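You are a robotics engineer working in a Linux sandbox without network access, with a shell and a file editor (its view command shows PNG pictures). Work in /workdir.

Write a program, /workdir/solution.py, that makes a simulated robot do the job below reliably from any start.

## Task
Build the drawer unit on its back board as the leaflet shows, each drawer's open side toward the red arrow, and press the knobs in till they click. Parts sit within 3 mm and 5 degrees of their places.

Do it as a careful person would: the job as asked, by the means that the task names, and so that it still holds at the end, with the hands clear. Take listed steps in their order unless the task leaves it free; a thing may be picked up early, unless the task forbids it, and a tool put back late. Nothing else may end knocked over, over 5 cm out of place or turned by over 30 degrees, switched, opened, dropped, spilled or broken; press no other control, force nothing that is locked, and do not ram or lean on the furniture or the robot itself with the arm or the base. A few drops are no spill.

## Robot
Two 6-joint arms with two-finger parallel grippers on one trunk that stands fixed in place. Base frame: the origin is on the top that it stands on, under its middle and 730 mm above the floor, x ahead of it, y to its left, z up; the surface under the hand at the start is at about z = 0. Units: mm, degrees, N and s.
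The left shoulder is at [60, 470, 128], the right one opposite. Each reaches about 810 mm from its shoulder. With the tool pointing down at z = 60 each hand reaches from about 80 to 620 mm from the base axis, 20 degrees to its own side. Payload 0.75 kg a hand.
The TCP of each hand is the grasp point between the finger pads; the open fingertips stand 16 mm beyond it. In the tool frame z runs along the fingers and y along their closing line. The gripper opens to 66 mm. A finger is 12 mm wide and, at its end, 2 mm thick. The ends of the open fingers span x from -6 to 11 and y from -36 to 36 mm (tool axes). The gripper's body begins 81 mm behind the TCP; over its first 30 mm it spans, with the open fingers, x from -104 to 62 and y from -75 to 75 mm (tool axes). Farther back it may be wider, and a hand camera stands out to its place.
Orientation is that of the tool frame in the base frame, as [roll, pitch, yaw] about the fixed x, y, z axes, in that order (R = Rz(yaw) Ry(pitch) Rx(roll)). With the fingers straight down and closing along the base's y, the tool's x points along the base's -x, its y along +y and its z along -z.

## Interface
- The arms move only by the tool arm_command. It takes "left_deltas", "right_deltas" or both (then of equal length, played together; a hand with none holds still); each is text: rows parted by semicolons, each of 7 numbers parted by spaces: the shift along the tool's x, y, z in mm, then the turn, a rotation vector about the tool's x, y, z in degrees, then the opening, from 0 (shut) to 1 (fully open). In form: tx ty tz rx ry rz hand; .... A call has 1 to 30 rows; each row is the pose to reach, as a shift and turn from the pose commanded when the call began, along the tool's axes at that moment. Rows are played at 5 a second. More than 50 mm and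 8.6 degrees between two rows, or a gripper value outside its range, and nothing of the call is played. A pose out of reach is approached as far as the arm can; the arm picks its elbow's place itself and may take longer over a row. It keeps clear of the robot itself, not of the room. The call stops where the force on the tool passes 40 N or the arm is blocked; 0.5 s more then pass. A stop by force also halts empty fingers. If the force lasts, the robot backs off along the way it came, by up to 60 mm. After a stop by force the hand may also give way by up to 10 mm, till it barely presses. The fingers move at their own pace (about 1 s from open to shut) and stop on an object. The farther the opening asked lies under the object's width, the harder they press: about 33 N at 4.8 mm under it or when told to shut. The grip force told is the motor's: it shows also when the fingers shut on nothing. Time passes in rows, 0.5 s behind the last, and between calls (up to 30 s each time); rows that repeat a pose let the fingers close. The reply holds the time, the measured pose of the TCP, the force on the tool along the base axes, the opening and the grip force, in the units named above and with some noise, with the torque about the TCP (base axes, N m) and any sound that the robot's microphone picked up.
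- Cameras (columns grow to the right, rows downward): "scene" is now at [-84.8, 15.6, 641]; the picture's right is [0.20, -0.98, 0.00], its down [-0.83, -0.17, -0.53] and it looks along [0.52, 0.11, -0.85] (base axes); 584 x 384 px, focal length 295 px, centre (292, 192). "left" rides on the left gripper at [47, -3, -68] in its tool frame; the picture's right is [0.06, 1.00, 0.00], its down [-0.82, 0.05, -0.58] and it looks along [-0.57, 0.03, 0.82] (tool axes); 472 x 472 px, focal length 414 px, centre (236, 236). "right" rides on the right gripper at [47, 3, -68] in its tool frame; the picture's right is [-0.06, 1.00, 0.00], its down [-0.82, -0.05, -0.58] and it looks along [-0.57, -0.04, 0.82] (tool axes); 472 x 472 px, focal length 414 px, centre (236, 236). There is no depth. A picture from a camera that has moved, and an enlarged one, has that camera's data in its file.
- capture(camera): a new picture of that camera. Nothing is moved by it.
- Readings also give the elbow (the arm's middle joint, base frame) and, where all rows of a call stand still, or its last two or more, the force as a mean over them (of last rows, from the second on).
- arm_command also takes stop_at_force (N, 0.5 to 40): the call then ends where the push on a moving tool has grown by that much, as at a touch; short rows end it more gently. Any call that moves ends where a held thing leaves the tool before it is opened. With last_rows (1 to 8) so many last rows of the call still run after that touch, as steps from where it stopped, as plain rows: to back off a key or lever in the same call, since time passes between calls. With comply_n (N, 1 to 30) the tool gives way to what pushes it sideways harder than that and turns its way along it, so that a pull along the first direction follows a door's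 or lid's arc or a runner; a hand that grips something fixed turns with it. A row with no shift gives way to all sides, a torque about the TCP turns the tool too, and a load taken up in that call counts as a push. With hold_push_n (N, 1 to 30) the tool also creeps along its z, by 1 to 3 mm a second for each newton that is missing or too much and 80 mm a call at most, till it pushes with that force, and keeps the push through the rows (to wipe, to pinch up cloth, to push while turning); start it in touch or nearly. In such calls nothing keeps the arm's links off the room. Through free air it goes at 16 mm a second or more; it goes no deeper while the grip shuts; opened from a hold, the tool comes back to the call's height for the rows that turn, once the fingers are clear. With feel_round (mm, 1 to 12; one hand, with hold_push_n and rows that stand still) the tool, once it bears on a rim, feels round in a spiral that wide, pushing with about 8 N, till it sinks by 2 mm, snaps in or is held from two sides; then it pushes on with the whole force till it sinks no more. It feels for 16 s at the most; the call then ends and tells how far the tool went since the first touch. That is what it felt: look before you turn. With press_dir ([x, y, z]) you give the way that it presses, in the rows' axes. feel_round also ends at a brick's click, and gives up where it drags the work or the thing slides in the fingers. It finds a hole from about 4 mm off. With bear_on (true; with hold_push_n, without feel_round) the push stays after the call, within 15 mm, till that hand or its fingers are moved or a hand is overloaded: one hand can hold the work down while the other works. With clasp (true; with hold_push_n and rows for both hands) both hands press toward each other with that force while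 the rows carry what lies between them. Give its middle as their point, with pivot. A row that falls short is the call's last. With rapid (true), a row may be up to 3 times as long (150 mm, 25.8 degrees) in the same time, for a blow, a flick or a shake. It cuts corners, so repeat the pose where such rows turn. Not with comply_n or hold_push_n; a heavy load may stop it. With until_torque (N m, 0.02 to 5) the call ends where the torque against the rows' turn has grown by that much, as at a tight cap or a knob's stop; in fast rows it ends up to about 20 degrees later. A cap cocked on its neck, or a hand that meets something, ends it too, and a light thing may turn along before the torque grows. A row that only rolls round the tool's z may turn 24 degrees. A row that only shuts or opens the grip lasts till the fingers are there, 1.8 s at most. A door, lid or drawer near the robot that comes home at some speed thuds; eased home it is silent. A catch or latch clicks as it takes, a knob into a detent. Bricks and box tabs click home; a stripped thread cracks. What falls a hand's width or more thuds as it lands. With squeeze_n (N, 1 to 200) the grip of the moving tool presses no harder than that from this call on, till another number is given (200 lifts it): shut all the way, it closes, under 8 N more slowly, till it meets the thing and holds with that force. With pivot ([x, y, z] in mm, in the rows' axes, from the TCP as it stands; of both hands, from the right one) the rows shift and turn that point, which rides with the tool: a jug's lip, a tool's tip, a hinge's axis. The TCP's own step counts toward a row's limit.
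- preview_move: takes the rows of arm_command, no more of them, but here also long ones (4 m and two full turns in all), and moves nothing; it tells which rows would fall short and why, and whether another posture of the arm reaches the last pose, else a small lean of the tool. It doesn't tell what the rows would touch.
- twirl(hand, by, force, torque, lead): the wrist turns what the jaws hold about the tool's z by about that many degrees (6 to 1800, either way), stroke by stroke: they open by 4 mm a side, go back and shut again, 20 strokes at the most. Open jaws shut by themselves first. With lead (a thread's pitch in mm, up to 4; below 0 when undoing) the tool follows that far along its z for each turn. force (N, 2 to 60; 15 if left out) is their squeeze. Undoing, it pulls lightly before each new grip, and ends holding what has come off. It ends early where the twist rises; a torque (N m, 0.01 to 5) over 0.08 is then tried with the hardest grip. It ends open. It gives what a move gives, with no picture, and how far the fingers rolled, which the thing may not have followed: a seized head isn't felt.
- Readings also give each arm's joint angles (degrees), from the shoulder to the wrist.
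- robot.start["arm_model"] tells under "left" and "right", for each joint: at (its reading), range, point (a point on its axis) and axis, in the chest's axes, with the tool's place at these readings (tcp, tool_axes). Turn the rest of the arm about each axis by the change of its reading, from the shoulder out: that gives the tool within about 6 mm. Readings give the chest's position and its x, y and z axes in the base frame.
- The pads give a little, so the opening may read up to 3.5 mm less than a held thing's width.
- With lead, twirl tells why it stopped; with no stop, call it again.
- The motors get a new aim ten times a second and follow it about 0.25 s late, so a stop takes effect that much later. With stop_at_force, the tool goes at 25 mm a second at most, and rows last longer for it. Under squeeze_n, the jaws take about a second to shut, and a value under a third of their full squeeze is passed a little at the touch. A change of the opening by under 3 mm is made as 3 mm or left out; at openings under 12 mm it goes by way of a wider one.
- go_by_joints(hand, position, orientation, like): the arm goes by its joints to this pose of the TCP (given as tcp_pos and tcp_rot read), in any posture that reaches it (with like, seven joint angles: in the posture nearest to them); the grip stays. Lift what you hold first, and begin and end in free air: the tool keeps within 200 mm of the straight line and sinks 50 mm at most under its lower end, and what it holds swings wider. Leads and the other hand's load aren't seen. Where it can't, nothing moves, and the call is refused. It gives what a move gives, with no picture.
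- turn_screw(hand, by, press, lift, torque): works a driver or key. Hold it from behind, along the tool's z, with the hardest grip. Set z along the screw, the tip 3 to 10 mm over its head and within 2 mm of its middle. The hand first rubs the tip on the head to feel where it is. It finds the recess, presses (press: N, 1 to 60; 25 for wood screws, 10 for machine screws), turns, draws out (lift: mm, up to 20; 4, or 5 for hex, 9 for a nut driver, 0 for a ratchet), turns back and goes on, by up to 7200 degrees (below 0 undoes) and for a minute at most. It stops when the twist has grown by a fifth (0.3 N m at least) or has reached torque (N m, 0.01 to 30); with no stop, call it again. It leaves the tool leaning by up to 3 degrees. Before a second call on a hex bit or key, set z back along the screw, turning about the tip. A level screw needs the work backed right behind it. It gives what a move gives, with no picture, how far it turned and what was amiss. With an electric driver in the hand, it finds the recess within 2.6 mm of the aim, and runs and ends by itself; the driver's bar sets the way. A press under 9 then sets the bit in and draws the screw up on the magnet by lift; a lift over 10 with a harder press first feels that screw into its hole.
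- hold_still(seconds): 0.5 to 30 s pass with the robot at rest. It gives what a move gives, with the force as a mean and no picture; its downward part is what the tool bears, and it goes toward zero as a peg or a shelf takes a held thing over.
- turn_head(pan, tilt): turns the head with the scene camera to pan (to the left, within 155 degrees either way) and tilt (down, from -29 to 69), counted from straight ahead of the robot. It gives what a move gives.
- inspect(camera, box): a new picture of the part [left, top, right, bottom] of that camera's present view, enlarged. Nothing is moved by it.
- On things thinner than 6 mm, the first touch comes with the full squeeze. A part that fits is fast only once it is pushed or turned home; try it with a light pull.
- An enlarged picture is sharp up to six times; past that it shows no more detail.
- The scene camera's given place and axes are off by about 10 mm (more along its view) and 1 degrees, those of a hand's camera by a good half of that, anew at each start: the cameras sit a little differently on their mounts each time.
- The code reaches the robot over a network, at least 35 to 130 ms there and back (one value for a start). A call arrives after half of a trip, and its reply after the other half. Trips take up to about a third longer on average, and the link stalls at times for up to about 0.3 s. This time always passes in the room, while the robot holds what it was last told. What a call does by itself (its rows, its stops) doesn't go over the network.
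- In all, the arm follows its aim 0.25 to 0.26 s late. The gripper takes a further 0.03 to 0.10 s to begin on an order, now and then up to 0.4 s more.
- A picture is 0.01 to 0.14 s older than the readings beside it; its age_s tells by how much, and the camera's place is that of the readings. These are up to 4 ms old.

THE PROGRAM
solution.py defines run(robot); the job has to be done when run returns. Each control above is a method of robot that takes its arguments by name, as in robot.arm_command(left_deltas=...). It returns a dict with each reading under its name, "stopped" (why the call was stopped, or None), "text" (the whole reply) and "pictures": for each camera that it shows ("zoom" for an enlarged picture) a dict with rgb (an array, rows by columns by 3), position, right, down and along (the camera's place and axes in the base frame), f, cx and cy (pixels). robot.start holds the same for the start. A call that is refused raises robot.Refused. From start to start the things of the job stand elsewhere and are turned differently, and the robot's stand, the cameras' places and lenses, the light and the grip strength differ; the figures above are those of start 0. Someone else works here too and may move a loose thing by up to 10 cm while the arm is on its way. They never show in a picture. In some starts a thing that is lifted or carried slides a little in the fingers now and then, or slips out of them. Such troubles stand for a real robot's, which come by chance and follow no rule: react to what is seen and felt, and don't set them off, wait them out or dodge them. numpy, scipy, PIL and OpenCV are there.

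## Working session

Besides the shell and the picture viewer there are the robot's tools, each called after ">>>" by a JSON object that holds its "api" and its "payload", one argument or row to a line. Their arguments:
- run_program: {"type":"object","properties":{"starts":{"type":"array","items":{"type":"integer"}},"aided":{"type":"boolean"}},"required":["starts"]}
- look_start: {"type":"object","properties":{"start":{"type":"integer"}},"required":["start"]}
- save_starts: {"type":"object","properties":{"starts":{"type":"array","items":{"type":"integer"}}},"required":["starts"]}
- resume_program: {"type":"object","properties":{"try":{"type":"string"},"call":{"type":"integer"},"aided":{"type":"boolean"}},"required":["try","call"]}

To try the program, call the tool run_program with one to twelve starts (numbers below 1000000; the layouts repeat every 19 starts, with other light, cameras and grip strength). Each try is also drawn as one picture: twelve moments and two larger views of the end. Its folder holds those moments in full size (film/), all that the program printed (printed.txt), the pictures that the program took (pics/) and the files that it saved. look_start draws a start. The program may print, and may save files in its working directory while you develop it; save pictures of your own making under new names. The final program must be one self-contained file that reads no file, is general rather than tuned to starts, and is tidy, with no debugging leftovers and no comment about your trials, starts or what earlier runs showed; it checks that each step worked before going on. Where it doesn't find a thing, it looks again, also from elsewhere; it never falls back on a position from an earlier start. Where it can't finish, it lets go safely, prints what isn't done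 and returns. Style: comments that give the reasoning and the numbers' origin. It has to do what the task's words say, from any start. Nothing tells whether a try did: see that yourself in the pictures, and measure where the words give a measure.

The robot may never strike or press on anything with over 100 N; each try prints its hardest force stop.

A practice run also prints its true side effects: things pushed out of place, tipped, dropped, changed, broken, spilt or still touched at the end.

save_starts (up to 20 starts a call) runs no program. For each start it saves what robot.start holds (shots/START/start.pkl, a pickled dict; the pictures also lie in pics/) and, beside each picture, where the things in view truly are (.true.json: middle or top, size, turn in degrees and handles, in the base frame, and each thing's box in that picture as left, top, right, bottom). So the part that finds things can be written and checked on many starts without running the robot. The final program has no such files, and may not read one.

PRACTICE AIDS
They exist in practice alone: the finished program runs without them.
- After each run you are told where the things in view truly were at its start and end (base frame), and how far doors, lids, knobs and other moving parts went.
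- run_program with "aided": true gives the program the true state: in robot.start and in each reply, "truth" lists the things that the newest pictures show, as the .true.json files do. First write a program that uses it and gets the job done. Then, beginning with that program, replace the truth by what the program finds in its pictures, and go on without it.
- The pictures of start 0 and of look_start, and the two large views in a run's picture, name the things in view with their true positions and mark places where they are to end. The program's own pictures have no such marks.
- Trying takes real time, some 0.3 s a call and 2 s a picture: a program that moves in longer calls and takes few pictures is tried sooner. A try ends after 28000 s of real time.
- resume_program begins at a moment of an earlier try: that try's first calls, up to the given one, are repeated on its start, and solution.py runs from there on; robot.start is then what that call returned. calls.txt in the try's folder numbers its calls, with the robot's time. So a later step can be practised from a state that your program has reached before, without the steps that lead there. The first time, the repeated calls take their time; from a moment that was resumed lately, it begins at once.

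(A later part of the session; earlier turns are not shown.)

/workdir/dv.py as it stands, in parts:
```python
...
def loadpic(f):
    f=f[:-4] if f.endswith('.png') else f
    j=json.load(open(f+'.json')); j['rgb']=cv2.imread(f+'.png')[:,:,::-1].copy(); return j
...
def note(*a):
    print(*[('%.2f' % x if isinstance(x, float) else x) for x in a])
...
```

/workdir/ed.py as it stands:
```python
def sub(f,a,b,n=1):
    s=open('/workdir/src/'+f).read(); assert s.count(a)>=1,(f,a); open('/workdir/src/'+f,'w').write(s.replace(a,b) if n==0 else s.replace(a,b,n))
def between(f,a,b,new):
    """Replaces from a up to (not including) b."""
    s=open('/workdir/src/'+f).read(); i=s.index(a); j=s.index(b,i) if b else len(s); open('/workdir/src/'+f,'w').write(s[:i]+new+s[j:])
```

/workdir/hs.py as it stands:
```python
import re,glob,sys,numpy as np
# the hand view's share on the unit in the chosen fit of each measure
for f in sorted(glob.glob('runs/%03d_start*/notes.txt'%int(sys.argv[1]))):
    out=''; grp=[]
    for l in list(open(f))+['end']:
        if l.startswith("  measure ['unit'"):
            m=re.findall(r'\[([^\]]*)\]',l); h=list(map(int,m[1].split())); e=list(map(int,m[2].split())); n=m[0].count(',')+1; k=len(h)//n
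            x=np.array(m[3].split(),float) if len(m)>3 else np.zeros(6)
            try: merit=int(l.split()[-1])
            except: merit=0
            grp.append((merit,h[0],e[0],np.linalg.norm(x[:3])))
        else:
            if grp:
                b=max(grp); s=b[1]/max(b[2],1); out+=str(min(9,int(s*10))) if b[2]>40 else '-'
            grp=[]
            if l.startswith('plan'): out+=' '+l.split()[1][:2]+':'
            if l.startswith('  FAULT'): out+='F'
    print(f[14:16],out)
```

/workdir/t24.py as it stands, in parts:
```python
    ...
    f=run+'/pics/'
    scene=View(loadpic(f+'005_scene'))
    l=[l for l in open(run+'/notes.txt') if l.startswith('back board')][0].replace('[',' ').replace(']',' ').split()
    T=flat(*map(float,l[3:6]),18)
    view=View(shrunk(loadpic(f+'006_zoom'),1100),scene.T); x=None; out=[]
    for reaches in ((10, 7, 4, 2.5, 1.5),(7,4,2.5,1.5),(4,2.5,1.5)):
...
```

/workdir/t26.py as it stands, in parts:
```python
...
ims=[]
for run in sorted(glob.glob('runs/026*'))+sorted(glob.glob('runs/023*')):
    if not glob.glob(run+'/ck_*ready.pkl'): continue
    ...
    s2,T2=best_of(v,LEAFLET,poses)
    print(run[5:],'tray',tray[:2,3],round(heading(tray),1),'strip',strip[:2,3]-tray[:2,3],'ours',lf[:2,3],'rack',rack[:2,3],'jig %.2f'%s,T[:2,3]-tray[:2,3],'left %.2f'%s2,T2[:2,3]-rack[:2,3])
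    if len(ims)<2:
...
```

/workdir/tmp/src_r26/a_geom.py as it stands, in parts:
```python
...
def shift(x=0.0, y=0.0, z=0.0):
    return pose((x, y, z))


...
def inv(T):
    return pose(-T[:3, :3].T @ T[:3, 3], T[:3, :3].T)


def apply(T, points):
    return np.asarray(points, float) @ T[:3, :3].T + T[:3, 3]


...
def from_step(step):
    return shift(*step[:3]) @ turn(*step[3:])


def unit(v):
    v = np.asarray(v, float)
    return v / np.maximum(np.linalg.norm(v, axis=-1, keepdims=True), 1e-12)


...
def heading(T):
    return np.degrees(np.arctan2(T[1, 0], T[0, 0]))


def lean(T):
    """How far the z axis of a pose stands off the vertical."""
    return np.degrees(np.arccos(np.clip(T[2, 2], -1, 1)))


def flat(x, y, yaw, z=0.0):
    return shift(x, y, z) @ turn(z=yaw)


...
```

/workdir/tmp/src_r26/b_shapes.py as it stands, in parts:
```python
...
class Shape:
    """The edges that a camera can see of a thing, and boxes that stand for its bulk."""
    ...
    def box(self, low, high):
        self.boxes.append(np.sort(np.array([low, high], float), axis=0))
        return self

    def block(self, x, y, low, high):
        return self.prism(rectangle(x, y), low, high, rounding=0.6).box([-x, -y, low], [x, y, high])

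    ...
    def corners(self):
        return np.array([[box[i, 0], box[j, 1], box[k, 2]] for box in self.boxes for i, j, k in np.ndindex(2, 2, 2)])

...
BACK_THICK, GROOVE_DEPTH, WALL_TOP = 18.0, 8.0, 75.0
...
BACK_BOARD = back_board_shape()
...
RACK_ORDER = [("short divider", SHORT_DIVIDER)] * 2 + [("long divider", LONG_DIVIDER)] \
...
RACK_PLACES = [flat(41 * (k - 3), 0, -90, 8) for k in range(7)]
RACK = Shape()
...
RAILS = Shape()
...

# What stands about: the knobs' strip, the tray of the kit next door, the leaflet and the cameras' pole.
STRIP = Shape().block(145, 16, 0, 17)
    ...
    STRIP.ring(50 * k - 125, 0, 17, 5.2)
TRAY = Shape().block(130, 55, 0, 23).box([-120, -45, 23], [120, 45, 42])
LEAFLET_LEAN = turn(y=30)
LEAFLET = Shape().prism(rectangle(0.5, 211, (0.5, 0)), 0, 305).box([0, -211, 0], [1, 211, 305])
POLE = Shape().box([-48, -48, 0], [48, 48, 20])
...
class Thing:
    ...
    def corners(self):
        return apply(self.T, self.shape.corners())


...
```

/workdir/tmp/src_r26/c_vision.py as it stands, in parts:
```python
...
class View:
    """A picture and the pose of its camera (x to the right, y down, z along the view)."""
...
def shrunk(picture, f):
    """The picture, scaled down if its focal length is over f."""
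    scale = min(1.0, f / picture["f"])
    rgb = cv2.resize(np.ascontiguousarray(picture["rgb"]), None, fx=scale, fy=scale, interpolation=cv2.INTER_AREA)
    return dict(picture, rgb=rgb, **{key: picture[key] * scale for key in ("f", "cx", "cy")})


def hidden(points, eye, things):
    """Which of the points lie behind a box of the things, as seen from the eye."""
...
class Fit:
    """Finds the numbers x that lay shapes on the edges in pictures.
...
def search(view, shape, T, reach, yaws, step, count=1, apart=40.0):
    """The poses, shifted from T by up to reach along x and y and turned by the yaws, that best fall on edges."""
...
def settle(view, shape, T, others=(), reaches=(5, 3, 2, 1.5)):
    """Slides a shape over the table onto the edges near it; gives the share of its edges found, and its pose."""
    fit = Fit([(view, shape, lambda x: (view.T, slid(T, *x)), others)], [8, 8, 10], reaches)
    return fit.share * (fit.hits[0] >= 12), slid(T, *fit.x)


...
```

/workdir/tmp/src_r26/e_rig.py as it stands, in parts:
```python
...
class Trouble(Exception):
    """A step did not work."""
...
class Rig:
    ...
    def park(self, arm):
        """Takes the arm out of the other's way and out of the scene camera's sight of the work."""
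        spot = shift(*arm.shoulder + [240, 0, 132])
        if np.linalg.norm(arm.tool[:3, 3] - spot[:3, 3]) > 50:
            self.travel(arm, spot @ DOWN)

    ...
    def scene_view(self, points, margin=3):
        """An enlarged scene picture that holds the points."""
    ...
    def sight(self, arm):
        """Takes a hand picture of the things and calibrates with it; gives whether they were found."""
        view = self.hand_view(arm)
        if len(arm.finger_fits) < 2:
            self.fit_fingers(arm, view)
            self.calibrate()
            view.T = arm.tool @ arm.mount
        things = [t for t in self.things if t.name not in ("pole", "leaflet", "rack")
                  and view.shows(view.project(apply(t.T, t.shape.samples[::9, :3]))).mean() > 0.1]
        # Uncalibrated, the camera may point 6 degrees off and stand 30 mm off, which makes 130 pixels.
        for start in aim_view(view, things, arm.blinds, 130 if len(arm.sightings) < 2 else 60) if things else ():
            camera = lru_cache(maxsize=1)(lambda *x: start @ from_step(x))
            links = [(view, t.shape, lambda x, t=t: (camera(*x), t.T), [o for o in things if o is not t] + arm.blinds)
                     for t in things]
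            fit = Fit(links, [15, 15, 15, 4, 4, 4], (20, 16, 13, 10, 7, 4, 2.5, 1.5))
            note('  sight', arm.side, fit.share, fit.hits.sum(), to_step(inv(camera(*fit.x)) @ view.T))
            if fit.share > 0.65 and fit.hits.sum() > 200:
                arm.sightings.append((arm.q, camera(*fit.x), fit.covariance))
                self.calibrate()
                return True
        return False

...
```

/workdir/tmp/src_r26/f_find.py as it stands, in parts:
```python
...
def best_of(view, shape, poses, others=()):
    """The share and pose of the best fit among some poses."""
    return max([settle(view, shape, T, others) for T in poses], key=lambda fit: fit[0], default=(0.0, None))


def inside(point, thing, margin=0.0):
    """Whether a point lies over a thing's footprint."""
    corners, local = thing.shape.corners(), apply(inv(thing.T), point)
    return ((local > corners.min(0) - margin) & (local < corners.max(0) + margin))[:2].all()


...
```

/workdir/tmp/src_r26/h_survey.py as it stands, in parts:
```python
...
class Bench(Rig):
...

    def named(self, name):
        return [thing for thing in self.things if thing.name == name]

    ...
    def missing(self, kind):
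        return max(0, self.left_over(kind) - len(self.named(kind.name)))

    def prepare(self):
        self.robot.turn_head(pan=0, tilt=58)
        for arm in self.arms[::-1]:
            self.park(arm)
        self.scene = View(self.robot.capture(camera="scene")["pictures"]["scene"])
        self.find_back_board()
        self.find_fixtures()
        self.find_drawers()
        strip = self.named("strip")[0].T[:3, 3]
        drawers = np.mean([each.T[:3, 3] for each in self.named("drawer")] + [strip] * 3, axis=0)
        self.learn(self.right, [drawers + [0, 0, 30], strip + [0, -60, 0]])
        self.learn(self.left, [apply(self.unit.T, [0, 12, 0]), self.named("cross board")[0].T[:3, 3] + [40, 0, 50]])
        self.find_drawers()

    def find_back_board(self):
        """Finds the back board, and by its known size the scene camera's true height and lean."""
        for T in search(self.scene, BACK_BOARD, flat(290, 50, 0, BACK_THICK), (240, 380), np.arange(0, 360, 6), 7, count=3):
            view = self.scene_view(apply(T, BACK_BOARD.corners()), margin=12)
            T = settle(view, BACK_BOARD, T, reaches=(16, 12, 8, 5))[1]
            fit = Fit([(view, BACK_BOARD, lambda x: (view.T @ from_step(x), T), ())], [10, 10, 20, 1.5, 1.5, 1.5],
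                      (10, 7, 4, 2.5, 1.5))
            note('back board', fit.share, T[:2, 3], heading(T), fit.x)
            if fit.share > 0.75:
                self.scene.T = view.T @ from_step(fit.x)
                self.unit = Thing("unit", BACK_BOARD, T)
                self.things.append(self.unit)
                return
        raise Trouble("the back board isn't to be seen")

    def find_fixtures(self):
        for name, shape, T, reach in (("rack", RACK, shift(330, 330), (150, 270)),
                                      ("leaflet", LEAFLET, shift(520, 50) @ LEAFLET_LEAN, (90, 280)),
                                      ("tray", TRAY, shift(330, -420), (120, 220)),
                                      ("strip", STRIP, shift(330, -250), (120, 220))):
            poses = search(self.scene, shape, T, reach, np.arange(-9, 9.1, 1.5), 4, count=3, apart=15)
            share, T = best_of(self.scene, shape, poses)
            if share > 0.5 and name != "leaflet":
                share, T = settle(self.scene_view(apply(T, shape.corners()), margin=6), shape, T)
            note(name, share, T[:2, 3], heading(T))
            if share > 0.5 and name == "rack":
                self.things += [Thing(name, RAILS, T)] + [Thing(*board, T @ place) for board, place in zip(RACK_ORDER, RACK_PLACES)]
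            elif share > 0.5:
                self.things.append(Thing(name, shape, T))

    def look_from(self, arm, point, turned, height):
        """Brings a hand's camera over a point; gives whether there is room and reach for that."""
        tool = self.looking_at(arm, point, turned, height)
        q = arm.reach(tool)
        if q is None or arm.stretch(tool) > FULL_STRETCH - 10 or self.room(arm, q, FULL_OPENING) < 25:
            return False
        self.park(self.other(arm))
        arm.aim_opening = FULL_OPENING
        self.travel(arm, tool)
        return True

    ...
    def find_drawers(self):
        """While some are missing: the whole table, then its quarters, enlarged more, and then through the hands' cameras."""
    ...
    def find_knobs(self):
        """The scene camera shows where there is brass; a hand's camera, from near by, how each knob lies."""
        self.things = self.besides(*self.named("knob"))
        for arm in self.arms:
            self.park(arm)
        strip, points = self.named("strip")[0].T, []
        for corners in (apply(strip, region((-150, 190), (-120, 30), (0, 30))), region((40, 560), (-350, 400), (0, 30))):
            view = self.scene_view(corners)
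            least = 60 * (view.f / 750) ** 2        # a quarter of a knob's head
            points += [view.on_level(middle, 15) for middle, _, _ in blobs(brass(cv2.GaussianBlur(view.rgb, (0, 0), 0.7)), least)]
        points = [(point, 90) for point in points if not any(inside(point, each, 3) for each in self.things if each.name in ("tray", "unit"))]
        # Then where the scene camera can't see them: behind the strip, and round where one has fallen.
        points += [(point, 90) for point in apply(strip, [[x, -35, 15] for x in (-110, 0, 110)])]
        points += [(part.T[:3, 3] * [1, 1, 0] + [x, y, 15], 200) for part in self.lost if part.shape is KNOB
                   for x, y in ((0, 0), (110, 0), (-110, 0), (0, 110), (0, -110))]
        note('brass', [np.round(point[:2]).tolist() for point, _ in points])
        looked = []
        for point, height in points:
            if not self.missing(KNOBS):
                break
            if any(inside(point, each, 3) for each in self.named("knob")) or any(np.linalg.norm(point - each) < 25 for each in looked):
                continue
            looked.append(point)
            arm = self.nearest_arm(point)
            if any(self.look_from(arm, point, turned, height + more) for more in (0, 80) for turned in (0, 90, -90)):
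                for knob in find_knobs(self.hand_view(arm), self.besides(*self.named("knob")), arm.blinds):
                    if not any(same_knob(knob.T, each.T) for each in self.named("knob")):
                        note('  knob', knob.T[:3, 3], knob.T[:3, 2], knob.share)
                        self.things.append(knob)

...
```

View /workdir/tmp/a.png

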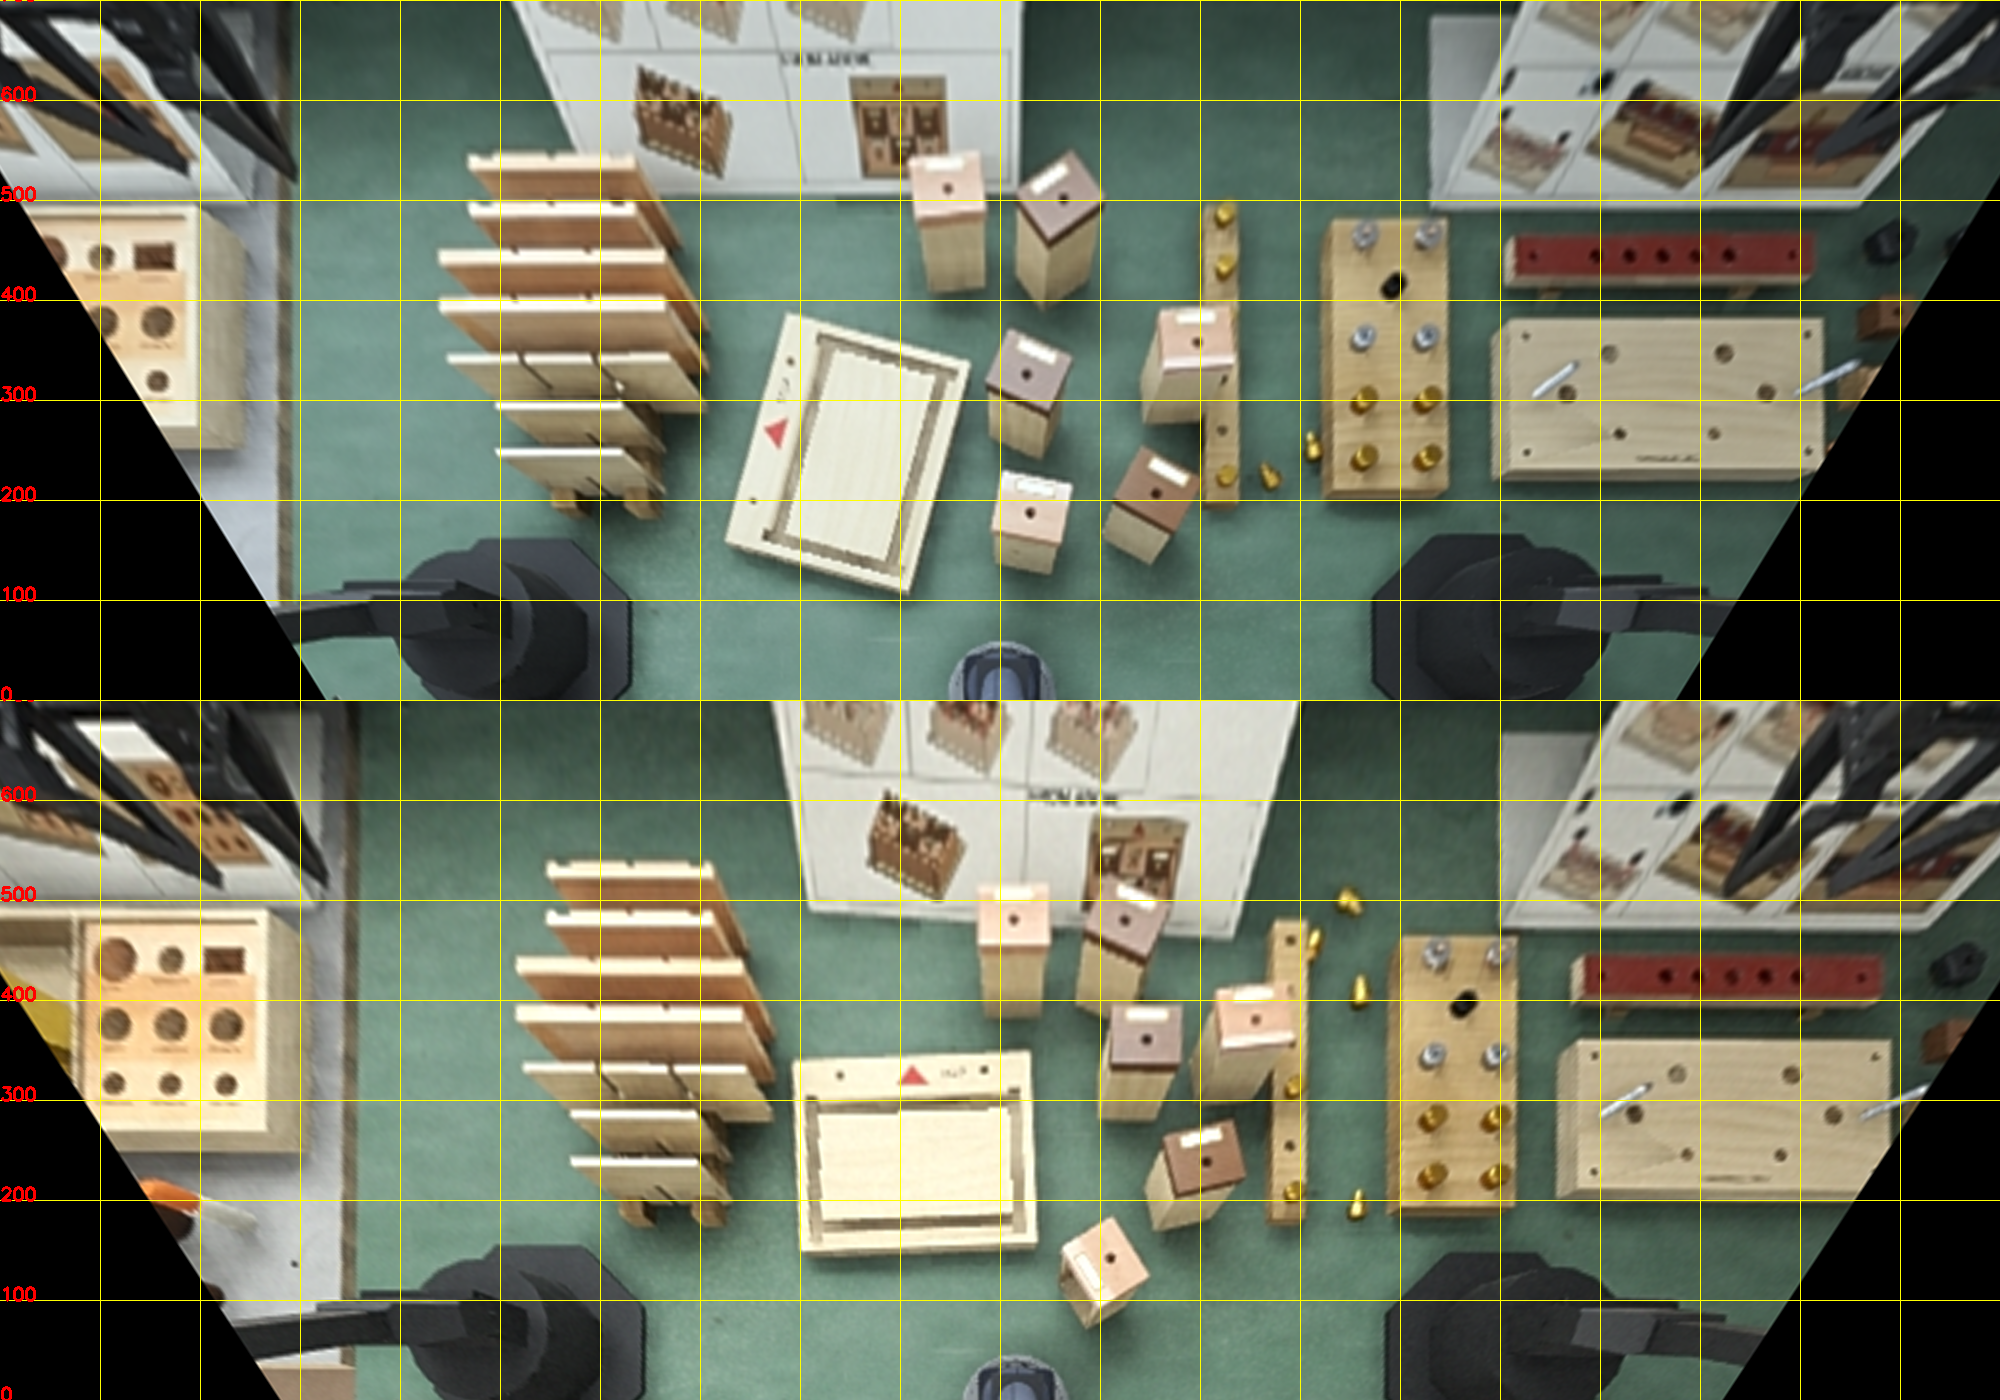

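```bash
cd /workdir; export OMP_NUM_THREADS=1 OPENBLAS_NUM_THREADS=1; cat ed.py; python3 - <<'E'
from ed import *
between('h_survey.py','    def prepare(self):','        self.find_drawers()\n        strip =','''    def prepare(self):
        for arm in self.arms[::-1]:
            self.park(arm)
        for pan, tilt in ((0, 58), (0, 53), (-10, 61), (10, 56)):
            self.robot.turn_head(pan=pan, tilt=tilt)
            self.scene, self.things = View(self.robot.capture(camera="scene")["pictures"]["scene"]), self.things[:1]
            if self.find_back_board() and self.find_fixtures():
                break
        for name in ("unit", "rack", "strip"):
            if not self.named(name):
                raise Trouble("the %s isn't to be seen" % name.replace("unit", "back board"))
''')
between('h_survey.py','    def find_back_board(self):','    def look_from(','''    def find_back_board(self):
        """Finds the back board, and by its known size the scene camera's true height and lean."""
        for T in search(self.scene, BACK_BOARD, flat(290, 50, 0, BACK_THICK), (240, 380), np.arange(0, 360, 6), 7, count=3):
            view = self.scene_view(apply(T, BACK_BOARD.corners()), margin=12)
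            T = settle(view, BACK_BOARD, T, reaches=(16, 12, 8, 5))[1]
            # The camera's given place is least sure along its view, so it is tried nearer and farther, too.
            sight = unit(apply(inv(view.T), T[:3, 3]))
            fit = max((Fit([(view, BACK_BOARD, lambda x: (view.T @ from_step(x), T), ())], [10, 10, 20, 1.5, 1.5, 1.5],
                           (10, 7, 4, 2.5, 4, 2.5, 1.5), [*ahead * sight, 0, 0, 0]) for ahead in (0, -20, 20, -40, 40)),
                      key=lambda fit: fit.share)
            note('back board', fit.share, T[:2, 3], heading(T), fit.x)
            if fit.share > 0.7:
                self.scene.T = view.T @ from_step(fit.x)
                self.unit = Thing("unit", BACK_BOARD, T)
                self.things.append(self.unit)
                return True
        return False

    def find_fixtures(self):
        """Finds what stands in a row with the kit; gives whether none of it is missing."""
        shares = []
        for name, shape, T, reach in (("rack", RACK, shift(330, 330), (150, 270)),
                                      ("leaflet", LEAFLET, shift(520, 50) @ LEAFLET_LEAN, (90, 280)),
                                      ("leaflet", LEAFLET, shift(500, -650) @ LEAFLET_LEAN, (90, 200)),
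                                      ("tray", TRAY, shift(330, -420), (120, 220)),
                                      ("strip", STRIP, shift(330, -250), (120, 220))):
            poses = search(self.scene, shape, T, reach, np.arange(-9, 9.1, 1.5), 4, count=3, apart=15)
            share, T = best_of(self.scene, shape, poses)
            if share > 0.5 and name != "leaflet":
                share, T = settle(self.scene_view(apply(T, shape.corners()), margin=6), shape, T)
            note(name, share, T[:2, 3], heading(T))
            shares.append(share)
            if share > 0.5 and name == "rack":
                self.things += [Thing(name, RAILS, T)] + [Thing(*board, T @ place) for board, place in zip(RACK_ORDER, RACK_PLACES)]
            elif share > 0.5:
                self.things += [Thing(name, shape, T)] + [Thing("next door", NEXT_DOOR, T)] * (name == "tray")
        return min(shares) > 0.5

''')
sub('b_shapes.py','''TRAY = Shape().block(130, 55, 0, 23).box([-120, -45, 23], [120, 45, 42])
''','''TRAY = Shape().block(130, 55, 0, 23).box([-120, -45, 23], [120, 45, 42])
NEXT_DOOR = Shape().box([-125, -600, 0], [135, -95, 75])        # the rest of that kit, in its tray's frame
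''')
sub('b_shapes.py',"the tray of the kit next door, the leaflet and","the tray of the kit next door, a leaflet for each and")
sub('h_survey.py','''        points = [(point, 90) for point in points if not any(inside(point, each, 3) for each in self.things if each.name in ("tray", "unit"))]
''','''        # The tray's screws are brass too, and the rack's rails and the leaflets' drawings may look so.
        points = [(point, 90) for point in points if not any(inside(point, each, 3) for each in self.named("tray", "unit"))
                  and not hidden([point], self.scene.T[:3, 3], self.named("rack", "leaflet", "next door"))[0]]
''')
sub('h_survey.py','''    def named(self, name):
        return [thing for thing in self.things if thing.name == name]''','''    def named(self, *names):
        return [thing for thing in self.things if thing.name in names]''')
sub('e_rig.py','''t.name not in ("pole", "leaflet", "rack")''','''t.name not in ("pole", "leaflet", "rack", "next door")''')
E
grep -n '"leaflet"' src/*.py
cat > t27.py <<'E'
from dv import *
for run in sorted(glob.glob('runs/026*'))+sorted(glob.glob('runs/023*')):
    f=run+'/pics/'
    scene=View(loadpic(f+'005_scene'))
    l=[l for l in open(run+'/notes.txt') if l.startswith('back board')][0].replace('[',' ').replace(']',' ').split()
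    T=flat(*map(float,l[3:6]),18)
    view=View(shrunk(loadpic(f+'006_zoom'),1100),scene.T)
    sight = unit(apply(inv(view.T), T[:3, 3]))
    fits=[Fit([(view, BACK_BOARD, lambda x: (view.T @ from_step(x), T), ())], [10, 10, 20, 1.5, 1.5, 1.5],(10, 7, 4, 2.5, 4, 2.5, 1.5), [*ahead * sight, 0, 0, 0]) for ahead in (0, -20, 20, -40, 40)]
    fit=max(fits,key=lambda f:f.share); scene.T=scene.T@from_step(fit.x)
    poses = search(scene, LEAFLET, shift(500, -650) @ LEAFLET_LEAN, (90, 200), np.arange(-9, 9.1, 1.5), 4, count=3, apart=15)
    share, TT = best_of(scene, LEAFLET, poses)
    print(run[5:],l[2],np.array([f.share for f in fits]),fit.x,'jig %.2f'%share,TT[:2,3])
E
python3 t27.py
```

```text
def sub(f,a,b,n=1):
    s=open('/workdir/src/'+f).read(); assert s.count(a)>=1,(f,a); open('/workdir/src/'+f,'w').write(s.replace(a,b) if n==0 else s.replace(a,b,n))
def between(f,a,b,new):
    """Replaces from a up to (not including) b."""
    s=open('/workdir/src/'+f).read(); i=s.index(a); j=s.index(b,i) if b else len(s); open('/workdir/src/'+f,'w').write(s[:i]+new+s[j:])
src/e_rig.py:156:        blinds = [t for t in self.besides(*things) if t.name != "leaflet"
src/e_rig.py:238:        things = [t for t in self.things if t.name not in ("pole", "leaflet", "rack", "next door")
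src/f_find.py:65:        if thing.name == "leaflet":
src/h_survey.py:73:                                      ("leaflet", LEAFLET, shift(520, 50) @ LEAFLET_LEAN, (90, 280)),
src/h_survey.py:74:                                      ("leaflet", LEAFLET, shift(500, -650) @ LEAFLET_LEAN, (90, 200)),
src/h_survey.py:79:            if share > 0.5 and name != "leaflet":
src/h_survey.py:186:                  and not hidden([point], self.scene.T[:3, 3], self.named("rack", "leaflet", "next door"))[0]]
src/i_plan.py:42:        top = max(thing.corners[:, 2].max() for thing in self.things if thing.name not in ("pole", "leaflet"))
026_start38 0.96 [0.96 0.96 0.96 0.96 0.65] [-0.13  6.3  -3.47  0.54  0.07  0.09] jig 0.78 [ 491.43 -641.9 ]
026_start40 0.93 [0.93 0.93 0.93 0.93 0.38] [ 0.24  6.46 -4.05  0.56  0.02  0.06] jig 0.89 [ 470.1  -710.07]
026_start49 0.87 [0.87 0.87 0.87 0.65 0.87] [-4.16 13.48  8.62  1.05  0.23 -0.09] jig 0.97 [ 481.51 -626.3 ]
026_start50 0.97 [0.97 0.97 0.97 0.72 0.97] [-6.77  4.11 15.44  0.14  0.08 -0.09] jig 0.90 [ 484.44 -533.39]
026_start51 0.89 [0.89 0.89 0.89 0.62 0.89] [-7.75  0.41  4.09  0.03  0.49 -0.22] jig 0.99 [ 498.21 -627.55]
026_start53 0.92 [0.92 0.92 0.64 0.92 0.42] [  5.08  -4.77 -16.33  -0.24  -0.55   0.36] jig 0.99 [ 489.48 -750.83]
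026_start54 0.94 [0.94 0.94 0.94 0.94 0.39] [-7.    2.8  -8.06  0.25  0.58 -0.02] jig 0.97 [ 480.48 -737.1 ]
026_start55 0.60 [0.69 0.39 0.87 0.49 0.87] [ -5.16 -12.81  29.69  -0.89   0.23  -0.67] jig 0.92 [ 507.55 -634.23]
023_start20 0.97 [0.97 0.97 0.97 0.97 0.97] [-1.12  2.66 -0.51  0.22  0.1  -0.  ] jig 0.78 [ 478.95 -630.18]
023_start26 0.83 [0.83 0.83 0.83 0.83 0.6 ] [ 4.82  6.89  2.51  0.51 -0.4   0.12] jig 0.73 [ 484.12 -645.12]
023_start33 1.00 [1. 1. 1. 1. 1.] [  9.52 -11.45  -3.5   -0.88  -0.72   0.18] jig 0.93 [ 518.61 -703.03]
023_start42 0.99 [0.99 0.99 0.99 0.68 0.99] [12.75 -2.61  8.53 -0.32 -1.05  0.48] jig 0.96 [ 501.78 -704.6 ]
023_start44 0.90 [0.9  0.9  0.77 0.9  0.76] [ -7.66   6.38 -11.64   0.69   0.73  -0.27] jig 0.81 [ 480.48 -691.03]
023_start46 0.98 [0.98 0.98 0.98 0.98 0.98] [ 10.14  -1.7  -12.2    0.07  -0.56   0.09] jig 0.99 [ 489.3  -652.54]
023_start47 0.97 [0.97 0.97 0.97 0.97 0.97] [ 5.8   2.   -2.45  0.16 -0.41  0.17] jig 0.88 [ 487.54 -644.18]
023_start48 0.93 [0.93 0.93 0.93 0.93 0.7 ] [-10.83   3.79  -1.37   0.36   0.85  -0.35] jig 0.96 [ 470.28 -691.59]
```

```bash
cd /workdir; export OMP_NUM_THREADS=1 OPENBLAS_NUM_THREADS=1; python3 hs.py 26; python3 hs.py 23; grep -n "sight\|calibration\|fingers" runs/026_start54/notes.txt; grep -n "checkpoint s12" runs/026_start54/notes.txt; awk '/checkpoint s12/{f=1} f' runs/026_start54/notes.txt | cut -c1-260 | head -70
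```

```text
38  si:------9 si:9999999 cr:----F----999999 cr:9--F9----99---9 lo:999F9999999998 sh:7788887F8888888F99888878988 sh:87878778 dr:-9-88-78 dr:-9988 dr:-----99 dr:79999988 dr:-9-77 dr: dr:988957 kn:5667647797 kn:7777776 kn:66556 kn:887787F8777775 kn:-787 kn: kn:6767
40  si:88888 si:8999998 cr:99999999799 cr:7-8889998 lo:888F8888887576 sh:89766878 sh:9998987668 dr:9999888 dr:8888858 dr:6-888 dr:----88 dr:98888 dr:888999 kn:666677 kn:7677 kn:48878F58997 kn: kn:777767 kn: kn: kn: kn: kn:677767 kn: kn: kn: kn: kn: kn: kn:
49  si:89999-9 si:7-9-99F8-989 cr:889889999979 cr:---9F----9F7----9899-9 lo:998998F8898988768 sh:78887788 sh:88887F89888F988786668 dr:88778988 dr:999988 dr:89878 dr:87777958 dr:999868 dr:9--98 kn:7778 kn:7787 kn:545F-544445 kn: kn:998887 kn: kn:65565 kn:99988
50  si:7--99 si:7--99 cr:899998889999 cr:99998999999 lo:998888898 sh:777777F777777673899998F9999989899 sh:888887888867 dr:99999987 dr:86677 dr:67767 dr:688778 dr:7777787 dr:------88 kn: kn: kn:8887 kn:7766 kn: kn:7787 kn: kn: kn:7888876 kn: kn: kn:-9998 kn: kn:78886
51  si:89-9 si:79-98 cr:999999889999 cr:6--999--9 lo:9999887796 sh:8786788 sh:98888867 dr:999899 dr:9999987 dr:999988 dr:---86 dr:787777 dr:677786 kn:7776686 kn: kn:9999967 kn: kn:7666 kn:7777 kn: kn:576675 kn: kn:56666
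53 9 si:8---9 si:6----8 cr:79-F799-999999 cr:---F---99---9 lo:999778858 sh:88888887889 sh:99998F8898F888888877778 dr:------67 dr:9999967 dr:88989877 dr:66766--8 dr:78888878 dr:899988 kn:6667 kn:77776 kn:7566 kn: kn:6777737 kn: kn:66666F6676676 kn: kn: kn:6666655
54 9 si:7-----9 si:7---9 cr:89999999999 cr:99954---9 lo:999887678 sh:7687633 sh:345688898888898887 sh:77777F8777877866 dr:-----6 dr:-----77 dr:-6777 dr:-----7 dr:54677 dr:99888-59 kn:33232F212F212222F3123323 kn:323223F
55 
20 9 si:7--8 si:7898 cr:999999999 cr:998698999 lo:888777799 sh:777677 sh:8777656 dr:67888 dr:78689 dr:78767 dr:88887 dr: dr:79967 dr:---88 kn:6766 kn:8775 kn:-438 kn: kn:6666 kn: kn:5766 kn: kn:8687
26  si:7999 si:89-8 cr:887677779 cr:878558678 lo:998888768 sh:7667777 sh:8776F887F7787777 dr:88777 dr:88887 dr:--987 dr:66888 dr:-7768 dr: dr:98999 kn:5656 kn:7677 kn:6897 kn: kn:666F5676 kn: kn:7666 kn: kn: kn: kn: kn:8778
33 9 si:89-8 si:5--6 cr:999999879 cr:---998887846---8988893------
42  si:7--9 si:89-8 cr:999999989 cr:---999999 lo:99989999988 sh:8888888 sh:8777777 dr:--769 dr:86867 dr:99868 dr: dr:99978 dr: dr:66798 dr:---78 kn:7787 kn:7766 kn:-896 kn: kn:6677 kn: kn:5666 kn: kn:5785
44  si: si:7--8 si: si: si: si: si: si: si:
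46 9 si:8--9 si: si:8-99 cr:989999989 cr:--99999-8 lo:777767687 sh:776F7767777 sh:7778768 dr:88878 dr:99878 dr:--969 dr:98867 dr:--5-7 dr:--8-9 kn:7656 kn:7676 kn:6777 kn:-787 kn: kn:7565 kn: kn:-998
47  si:--89 si:8--9 cr:779999779 cr:-86999988 lo:88888565658988776649999765668 sh:8887777 sh:8777767 dr:88898 dr:77778 dr: dr:88877 dr:--9-8 dr: dr:99988 dr: dr: dr: dr:66889 kn:8767 kn:6776 kn:6676 kn:6866 kn: kn:8866 kn: kn:8877
48 9 si:7698 si:79-9 cr:999999999 cr:---993679 lo:999888998 sh:7778888 sh:8767767 dr: dr:88878 dr:-9988 dr:--969 dr:---68 dr:86878 dr:66989 kn:7887 kn:7655 kn:6666 kn:7987 kn:9978 kn:-888
19:  fingers 0.99 [-4.69  3.6   7.3  -0.3   0.02  0.8 ]
20:  calibration [0. 0. 0.] [0. 0. 0. 0. 0. 0.] [0. 0. 0. 0. 0. 0.] 0.19
21:  sight right 0.85 1448 [-10.42   0.28   0.46   0.73  -0.2   -3.02]
22:  calibration [-3.18  4.   -0.18] [ 0. -0. -0. -0.  0. -0.] [-0.12 -0.09 -0.14  1.83 -0.64  1.85] 0.15
23:  fingers 0.97 [-4.64  3.66  7.22 -0.29 -0.    0.81]
24:  calibration [-3.15  4.05 -0.18] [ 0.  0.  0. -0.  0. -0.] [-0.12 -0.09 -0.14  1.82 -0.63  1.84] 0.18
25:  sight right 0.86 1802 [-1.28  0.42  0.27 -0.11 -0.22 -0.2 ]
26:  calibration [-3.92  9.04 -0.37] [-0.  0. -0. -0.  0. -0.] [-0.82 -0.31  0.09  1.68 -0.46  1.06] 0.47
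27:  sight right 0.86 1245 [-0.02 -0.35 -0.14 -0.01 -0.03 -0.02]
28:  calibration [-3.74  9.67 -0.38] [-0.  0. -0. -0.  0.  0.] [-0.91 -0.4   0.18  1.68 -0.47  0.97] 0.47
29:  sight right 0.86 1088 [ 1.   -1.06  0.89 -0.18  0.27  0.29]
30:  calibration [-4.51  8.01 -0.4 ] [ 0. -0.  0. -0.  0.  0.] [-0.77 -0.07 -0.18  1.64 -0.42  1.07] 1.91
31:  fingers 0.99 [ 5.61 -2.31  4.47 -0.27  0.19  0.56]
32:  calibration [-4.51  8.01 -0.4 ] [-0.  0.  0.  0. -0. -0.] [-0.77 -0.07 -0.18  1.64 -0.42  1.07] 1.91
33:  sight left 0.92 1465 [-12.69   0.59   4.77  -2.48   4.23  -0.21]
34:  calibration [-1.2   8.51 -0.79] [-2.15 -0.27  0.19  3.24  2.46 -4.36] [-0.38 -0.09 -0.16  1.64 -0.42  1.05] 1.94
35:  fingers 0.97 [ 5.54 -2.3   4.44 -0.28  0.25  0.6 ]
36:  calibration [-1.    8.53 -0.82] [-2.17 -0.26  0.18  3.33  2.52 -4.37] [-0.36 -0.09 -0.16  1.64 -0.42  1.05] 1.94
37:  sight left 0.92 1142 [-1.96  1.02  0.27 -0.04 -0.16 -0.11]
38:  calibration [ 1.44  9.57 -1.13] [-1.87 -0.58  0.69  3.46  2.55 -3.81] [-0.16 -0.16 -0.1   1.63 -0.42  0.95] 2.11
39:  sight left 0.86 1446 [ 0.97 -0.36 -0.42  0.11 -0.09 -0.11]
40:  calibration [ 1.66  9.37 -1.15] [-1.84 -0.74  0.93  3.51  2.42 -3.81] [-0.11 -0.14 -0.12  1.64 -0.42  0.98] 2.06
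41:  sight left 0.86 1145 [-3.67 -3.9  -0.46  0.12  0.12  0.08]
42:  calibration [ 2.44 12.53 -1.28] [-1.62 -0.25  0.17  3.51  2.7  -3.43] [-0.42 -0.44  0.19  1.61 -0.41  0.56] 3.45
974:checkpoint s12 after call 609 t 1017.30
checkpoint s12 after call 609 t 1017.30
brass [[464.0, -335.0], [415.0, -315.0], [395.0, -388.0], [264.0, -386.0], [211.0, -314.0], [170.0, -359.0], [461.0, -333.0], [415.0, -316.0], [395.0, -388.0], [264.0, -386.0], [211.0, -313.0], [163.0, -356.0], [220.0, -342.0], [330.0, -343.0], [440.0, -344.0]
  knob [ 405.34 -309.49   10.  ] [0. 0. 1.] 0.80
  knob [ 485.59 -330.75    9.  ] [-0.91 -0.41  0.  ] 0.72
  knob [ 394.8  -405.99    9.  ] [0.29 0.96 0.  ] 0.43
  knob [ 262.93 -372.54    9.  ] [ 0.22 -0.98  0.  ] 0.71
  knob [ 204.83 -307.19   10.  ] [0. 0. 1.] 0.76
  knob [ 155.27 -345.57    9.  ] [ 0.52 -0.85  0.  ] 0.41
plan knob None 7.54 ('right', array([ 204.83, -307.19,   10.  ]), 40, 18, False) t 1045.30 call 623
  measure ['knob'] [80] [90] [-0.58 -0.03  1.08  0.1  -0.06  0.08 -0.06  0.37] 23
  measure ['knob'] [80] [90] [-0.58 -0.03  1.08  0.09 -0.06  0.08 -0.06  0.37] 23
  at grip [ 1.41 -0.48  1.51  0.19 -0.02 -0.12]
  width 16.50
  measure ['knob'] [67] [72] [ 0.    0.   -0.    0.    0.   -0.   -0.56 -0.17 -0.62 -0.03 -0.07 -0.02] 22
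  measure ['knob'] [67] [72] [-0.   -0.    0.    0.    0.    0.   -0.56 -0.17 -0.62 -0.03 -0.07 -0.02] 22
  measure ['knob'] [67] [72] [ 0.    0.    0.    0.    0.    0.    0.35 -0.17 -0.6  -0.03 -0.08 -0.02] 21
  measure ['knob'] [68] [72] [ 0.    0.    0.   -0.   -0.   -0.   -2.75 -0.18  3.6  -0.02 -5.8   0.02] 18
  measure ['knob'] [68] [72] [ 0.    0.   -0.    0.   -0.    0.    2.34 -0.16 -4.87 -0.03 -2.99 -0.02] 17
  measure ['knob'] [68] [72] [ 0.    0.    0.    0.    0.   -0.   -0.71 -0.18  3.91 -0.03  8.66 -0.  ] 17
  held [-1.96 -0.17 -2.14 -0.03 -0.04 -0.02]
insert knob [(3, 3), (19, 3), (28, 3)] t 1057.80
  measure ['unit', 'wall', 'wall', 'knob'] [ 89 884   0 232  93 147  79   2] [ 249 1091    0  263  115  163   79   11] [-0.5   0.65  0.3   0.39  0.31  0.15 -0.03  0.11  0.04 -0.01  0.01 -0.09 -0.16 -0.17 -0.08 -0.04 -0.07] 71
  measure ['unit', 'wall', 'wall', 'knob'] [ 80 884   0 232  89 142  68   7] [ 234 1095    0  265  106  161   70   14] [-1.5  -0.02  3.32  0.15  0.36  0.04 -0.03  0.1   0.04 -0.01 -0.01 -0.14 -0.17 -0.06  0.01 -0.04  0.04] 61
  held [-2.04 -0.19 -2.31 -0.17 -0.08  0.03]
  approach [ 0.6   0.65 23.27]
  measure ['unit', 'wall', 'wall', 'knob'] [ 66 816   0 203  90 146  73   6] [214 989   0 230 122 168  74  10] [-0.07 -0.26 -0.19  0.5   0.21  0.15  0.05 -0.04  0.01 -0.02  0.01  0.03 -0.15 -0.03 -0.07  0.15 -0.05] 70
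  measure ['unit', 'wall', 'wall', 'knob'] [ 83 814   0 205  87 148  44  13] [219 991   0 229 118 171  69  22] [-0.65  0.75  3.04  0.72 -0.04  0.17  0.01 -0.05  0.02  0.   -0.04 -3.07 -0.21  4.71  0.17 -0.28  0.17] 46
  held [-2.05 -0.2  -2.32 -0.2   0.07  0.1 ]
  approach [-1.68  0.12  5.83]
  measure ['unit', 'wall', 'wall', 'knob'] [ 56 816   0 199  90 146  75   8] [212 989   0 224 119 169  76  10] [-0.33  0.28  0.1   0.25  0.12  0.1   0.01 -0.    0.   -0.01  0.02  0.01 -0.15 -0.03 -0.09  0.09 -0.06] 69
  measure ['unit', 'wall', 'wall', 'knob'] [ 82 816   0 201  86 144  42   6] [223 989   0 225 115 170  70  14] [-0.74  1.33  3.31  1.54 -0.47  0.57  0.   -0.02  0.   -0.   -0.03 -2.28 -0.26  3.43 -0.04 -0.65 -0.01] 37
  held [-2.05 -0.18 -2.34 -0.14  0.16 -0.  ]
  approach [-1.16 -0.12  4.6 ]
  measure ['unit', 'wall', 'wall', 'knob'] [ 65 813   0 201  87 152  72   5] [ 207 1000    0  228  116  169   75   12] [ 0.21 -0.34 -0.15 -0.07  0.02  0.01 -0.    0.02  0.    0.    0.01 -0.02 -0.16  0.03 -0.07 -0.07 -0.04] 65
  measure ['unit', 'wall', 'wall', 'knob'] [ 77 819   0 201  81 149  39  11] [219 998   0 225 116 169  70  17] [-0.39 -0.31  3.25  0.99 -0.41  0.47 -0.02  0.01  0.    0.01 -0.03 -2.14 -0.11  3.15 -0.02 -0.97 -0.  ] 37
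  held [-2.06 -0.15 -2.31 -0.02  0.09 -0.09]
  approach [0.11 0.6  4.3 ]
  played [-0.33  0.96  6.28  0.05  0.6  -0.23] [ 2.7  1.9 14.2]
  lean [6.5] [191] [215]
  lean [0.39] [149] [173]
  measure ['unit', 'wall', 'wall', 'knob'] [ 44 779   0 192  84 151  71   2] [211 954   0 217 114 174  75  10] [-0.31 -0.59  0.7   0.04 -0.04  0.12 -0.13  0.01  0.02  0.1  -0.15  0.06 -0.11 -0.11  0.03 -1.    0.03] 64
  measure ['unit', 'wall', 'wall', 'knob'] [ 64 783   0 189  39 152  68   2] [208 951   0 215 111 175  72   9] [-1.4   1.27  3.51  1.09  0.09  0.85 -0.12 -0.    0.01  0.09 -0.11  0.08 -0.1  -0.15 -0.03 -1.01 -0.02] 54
  held [-1.78 -0.1  -2.53  0.07 -0.91 -0.02]
  off [-1.03  0.27  6.47 -0.06 -0.29 -0.33]
  FAULT 0 0.80
  measure ['knob'] [73] [74] [ 0.   -0.   -0.   -0.   -0.   -0.   -0.19 -0.12  0.09  0.14 -0.01  0.12] 26
  measure ['knob'] [73] [74] [ 0.    0.   -0.   -0.    0.    0.   -0.19 -0.12  0.09  0.14 -0.01  0.12] 26
  measure ['knob'] [73] [74] [-0.    0.   -0.    0.   -0.    0.   -0.18 -0.12  0.09  0.14 -0.01  0.12] 26
  measure ['knob'] [73] [74] [ 0.   -0.   -0.    0.   -0.    0.    1.96 -0.1  -3.24  0.14 -5.91  0.1 ] 22
  measure ['knob'] [74] [75] [ 0.   -0.    0.   -0.   -0.   -0.   -0.48 -0.13  3.75  0.11  8.75  0.12] 22
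  measure ['knob'] [72] [73] [-0.   -0.    0.    0.    0.    0.   -3.28 -0.15  4.19  0.14 -5.77  0.11] 20
  held [-1.96 -0.1  -2.44  0.14 -0.93  0.12]
insert knob [(2, 3), (18, 3), (27, 3)] t 1095.90
  measure ['unit', 'wall', 'wall', 'knob'] [ 62 848   0 229  90 154  75   7] [ 230 1082    0  258  116  168   76   10] [-0.69  0.52  0.47  0.23  0.38  0.04 -0.06  0.03 -0.04 -0.    0.55 -0.13 -0.11 -0.08  0.04 -0.09  0.03] 66
  measure ['unit', 'wall', 'wall', 'knob'] [ 45 849   0 229  89 155  44   8] [ 216 1083    0  257  111  170   71   16] [-1.61 -0.14  3.59  0.1   0.29 -0.07 -0.07  0.03 -0.04  0.01  0.51 -1.99 -0.11  2.72  0.16 -0.66  0.16] 33
  held [-2.08 -0.13 -2.53 -0.04 -1.02  0.13]
  approach [ 0.03  0.37 24.93]
  measure ['unit', 'wall', 'wall', 'knob'] [ 41 781   0 201  89 156  73   4] [206 981   0 225 116 172  75   9] [-0.15 -0.88 -0.03  0.13 -0.06  0.18  0.02 -0.01 -0.    0.01 -0.05  0.05 -0.11 -0.07  0.06  0.2   0.06] 65
  measure ['unit', 'wall', 'wall', 'knob'] [ 60 785   0 203  55 155  73   6] [213 985   0 228 116 171  75  12] [-1.11 -0.52  3.1  -0.06 -0.04  0.33  0.03 -0.01  0.    0.01 -0.04  0.03 -0.11 -0.04  0.05  0.16  0.04] 62
  held [-2.07 -0.1  -2.58  0.09 -0.82  0.02]
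  approach [-0.25 -0.34  3.46]
  played [ 0.46  0.39  6.2  -0.03  0.44 -0.04] [ 2.9  2.2 12.6]
  lean [6.58] [199] [218]
  lean [0.67] [149] [172]
  measure ['unit', 'wall', 'wall', 'knob'] [ 43 779   0 198  85 150  70   3] [215 944   0 216 113 172  76  10] [ 0.31 -0.64  0.14  0.15  0.08  0.04 -0.06 -0.02  0.01  0.04 -0.08  0.04 -0.11 -0.15  0.01 -0.73  0.02] 67
  measure ['unit', 'wall', 'wall', 'knob'] [ 74 774   0 197  31 151  71   5] [195 941   0 215 110 173  75   9] [-1.1   0.77  3.56  0.2   0.37  0.43 -0.07 -0.03  0.02  0.04 -0.08  0.02 -0.1  -0.06 -0.02 -0.48 -0.01] 66
  held [-1.87 -0.12 -2.82 -0.03 -1.55  0.06]
  off [-0.5  -0.03  6.74 -0.01 -0.08 -0.16]
  FAULT 0 0.80
  measure ['knob'] [74] [75] [ 0.   -0.   -0.   -0.   -0.   -0.   -0.2  -0.12  0.19  0.1   0.19  0.09] 26
```

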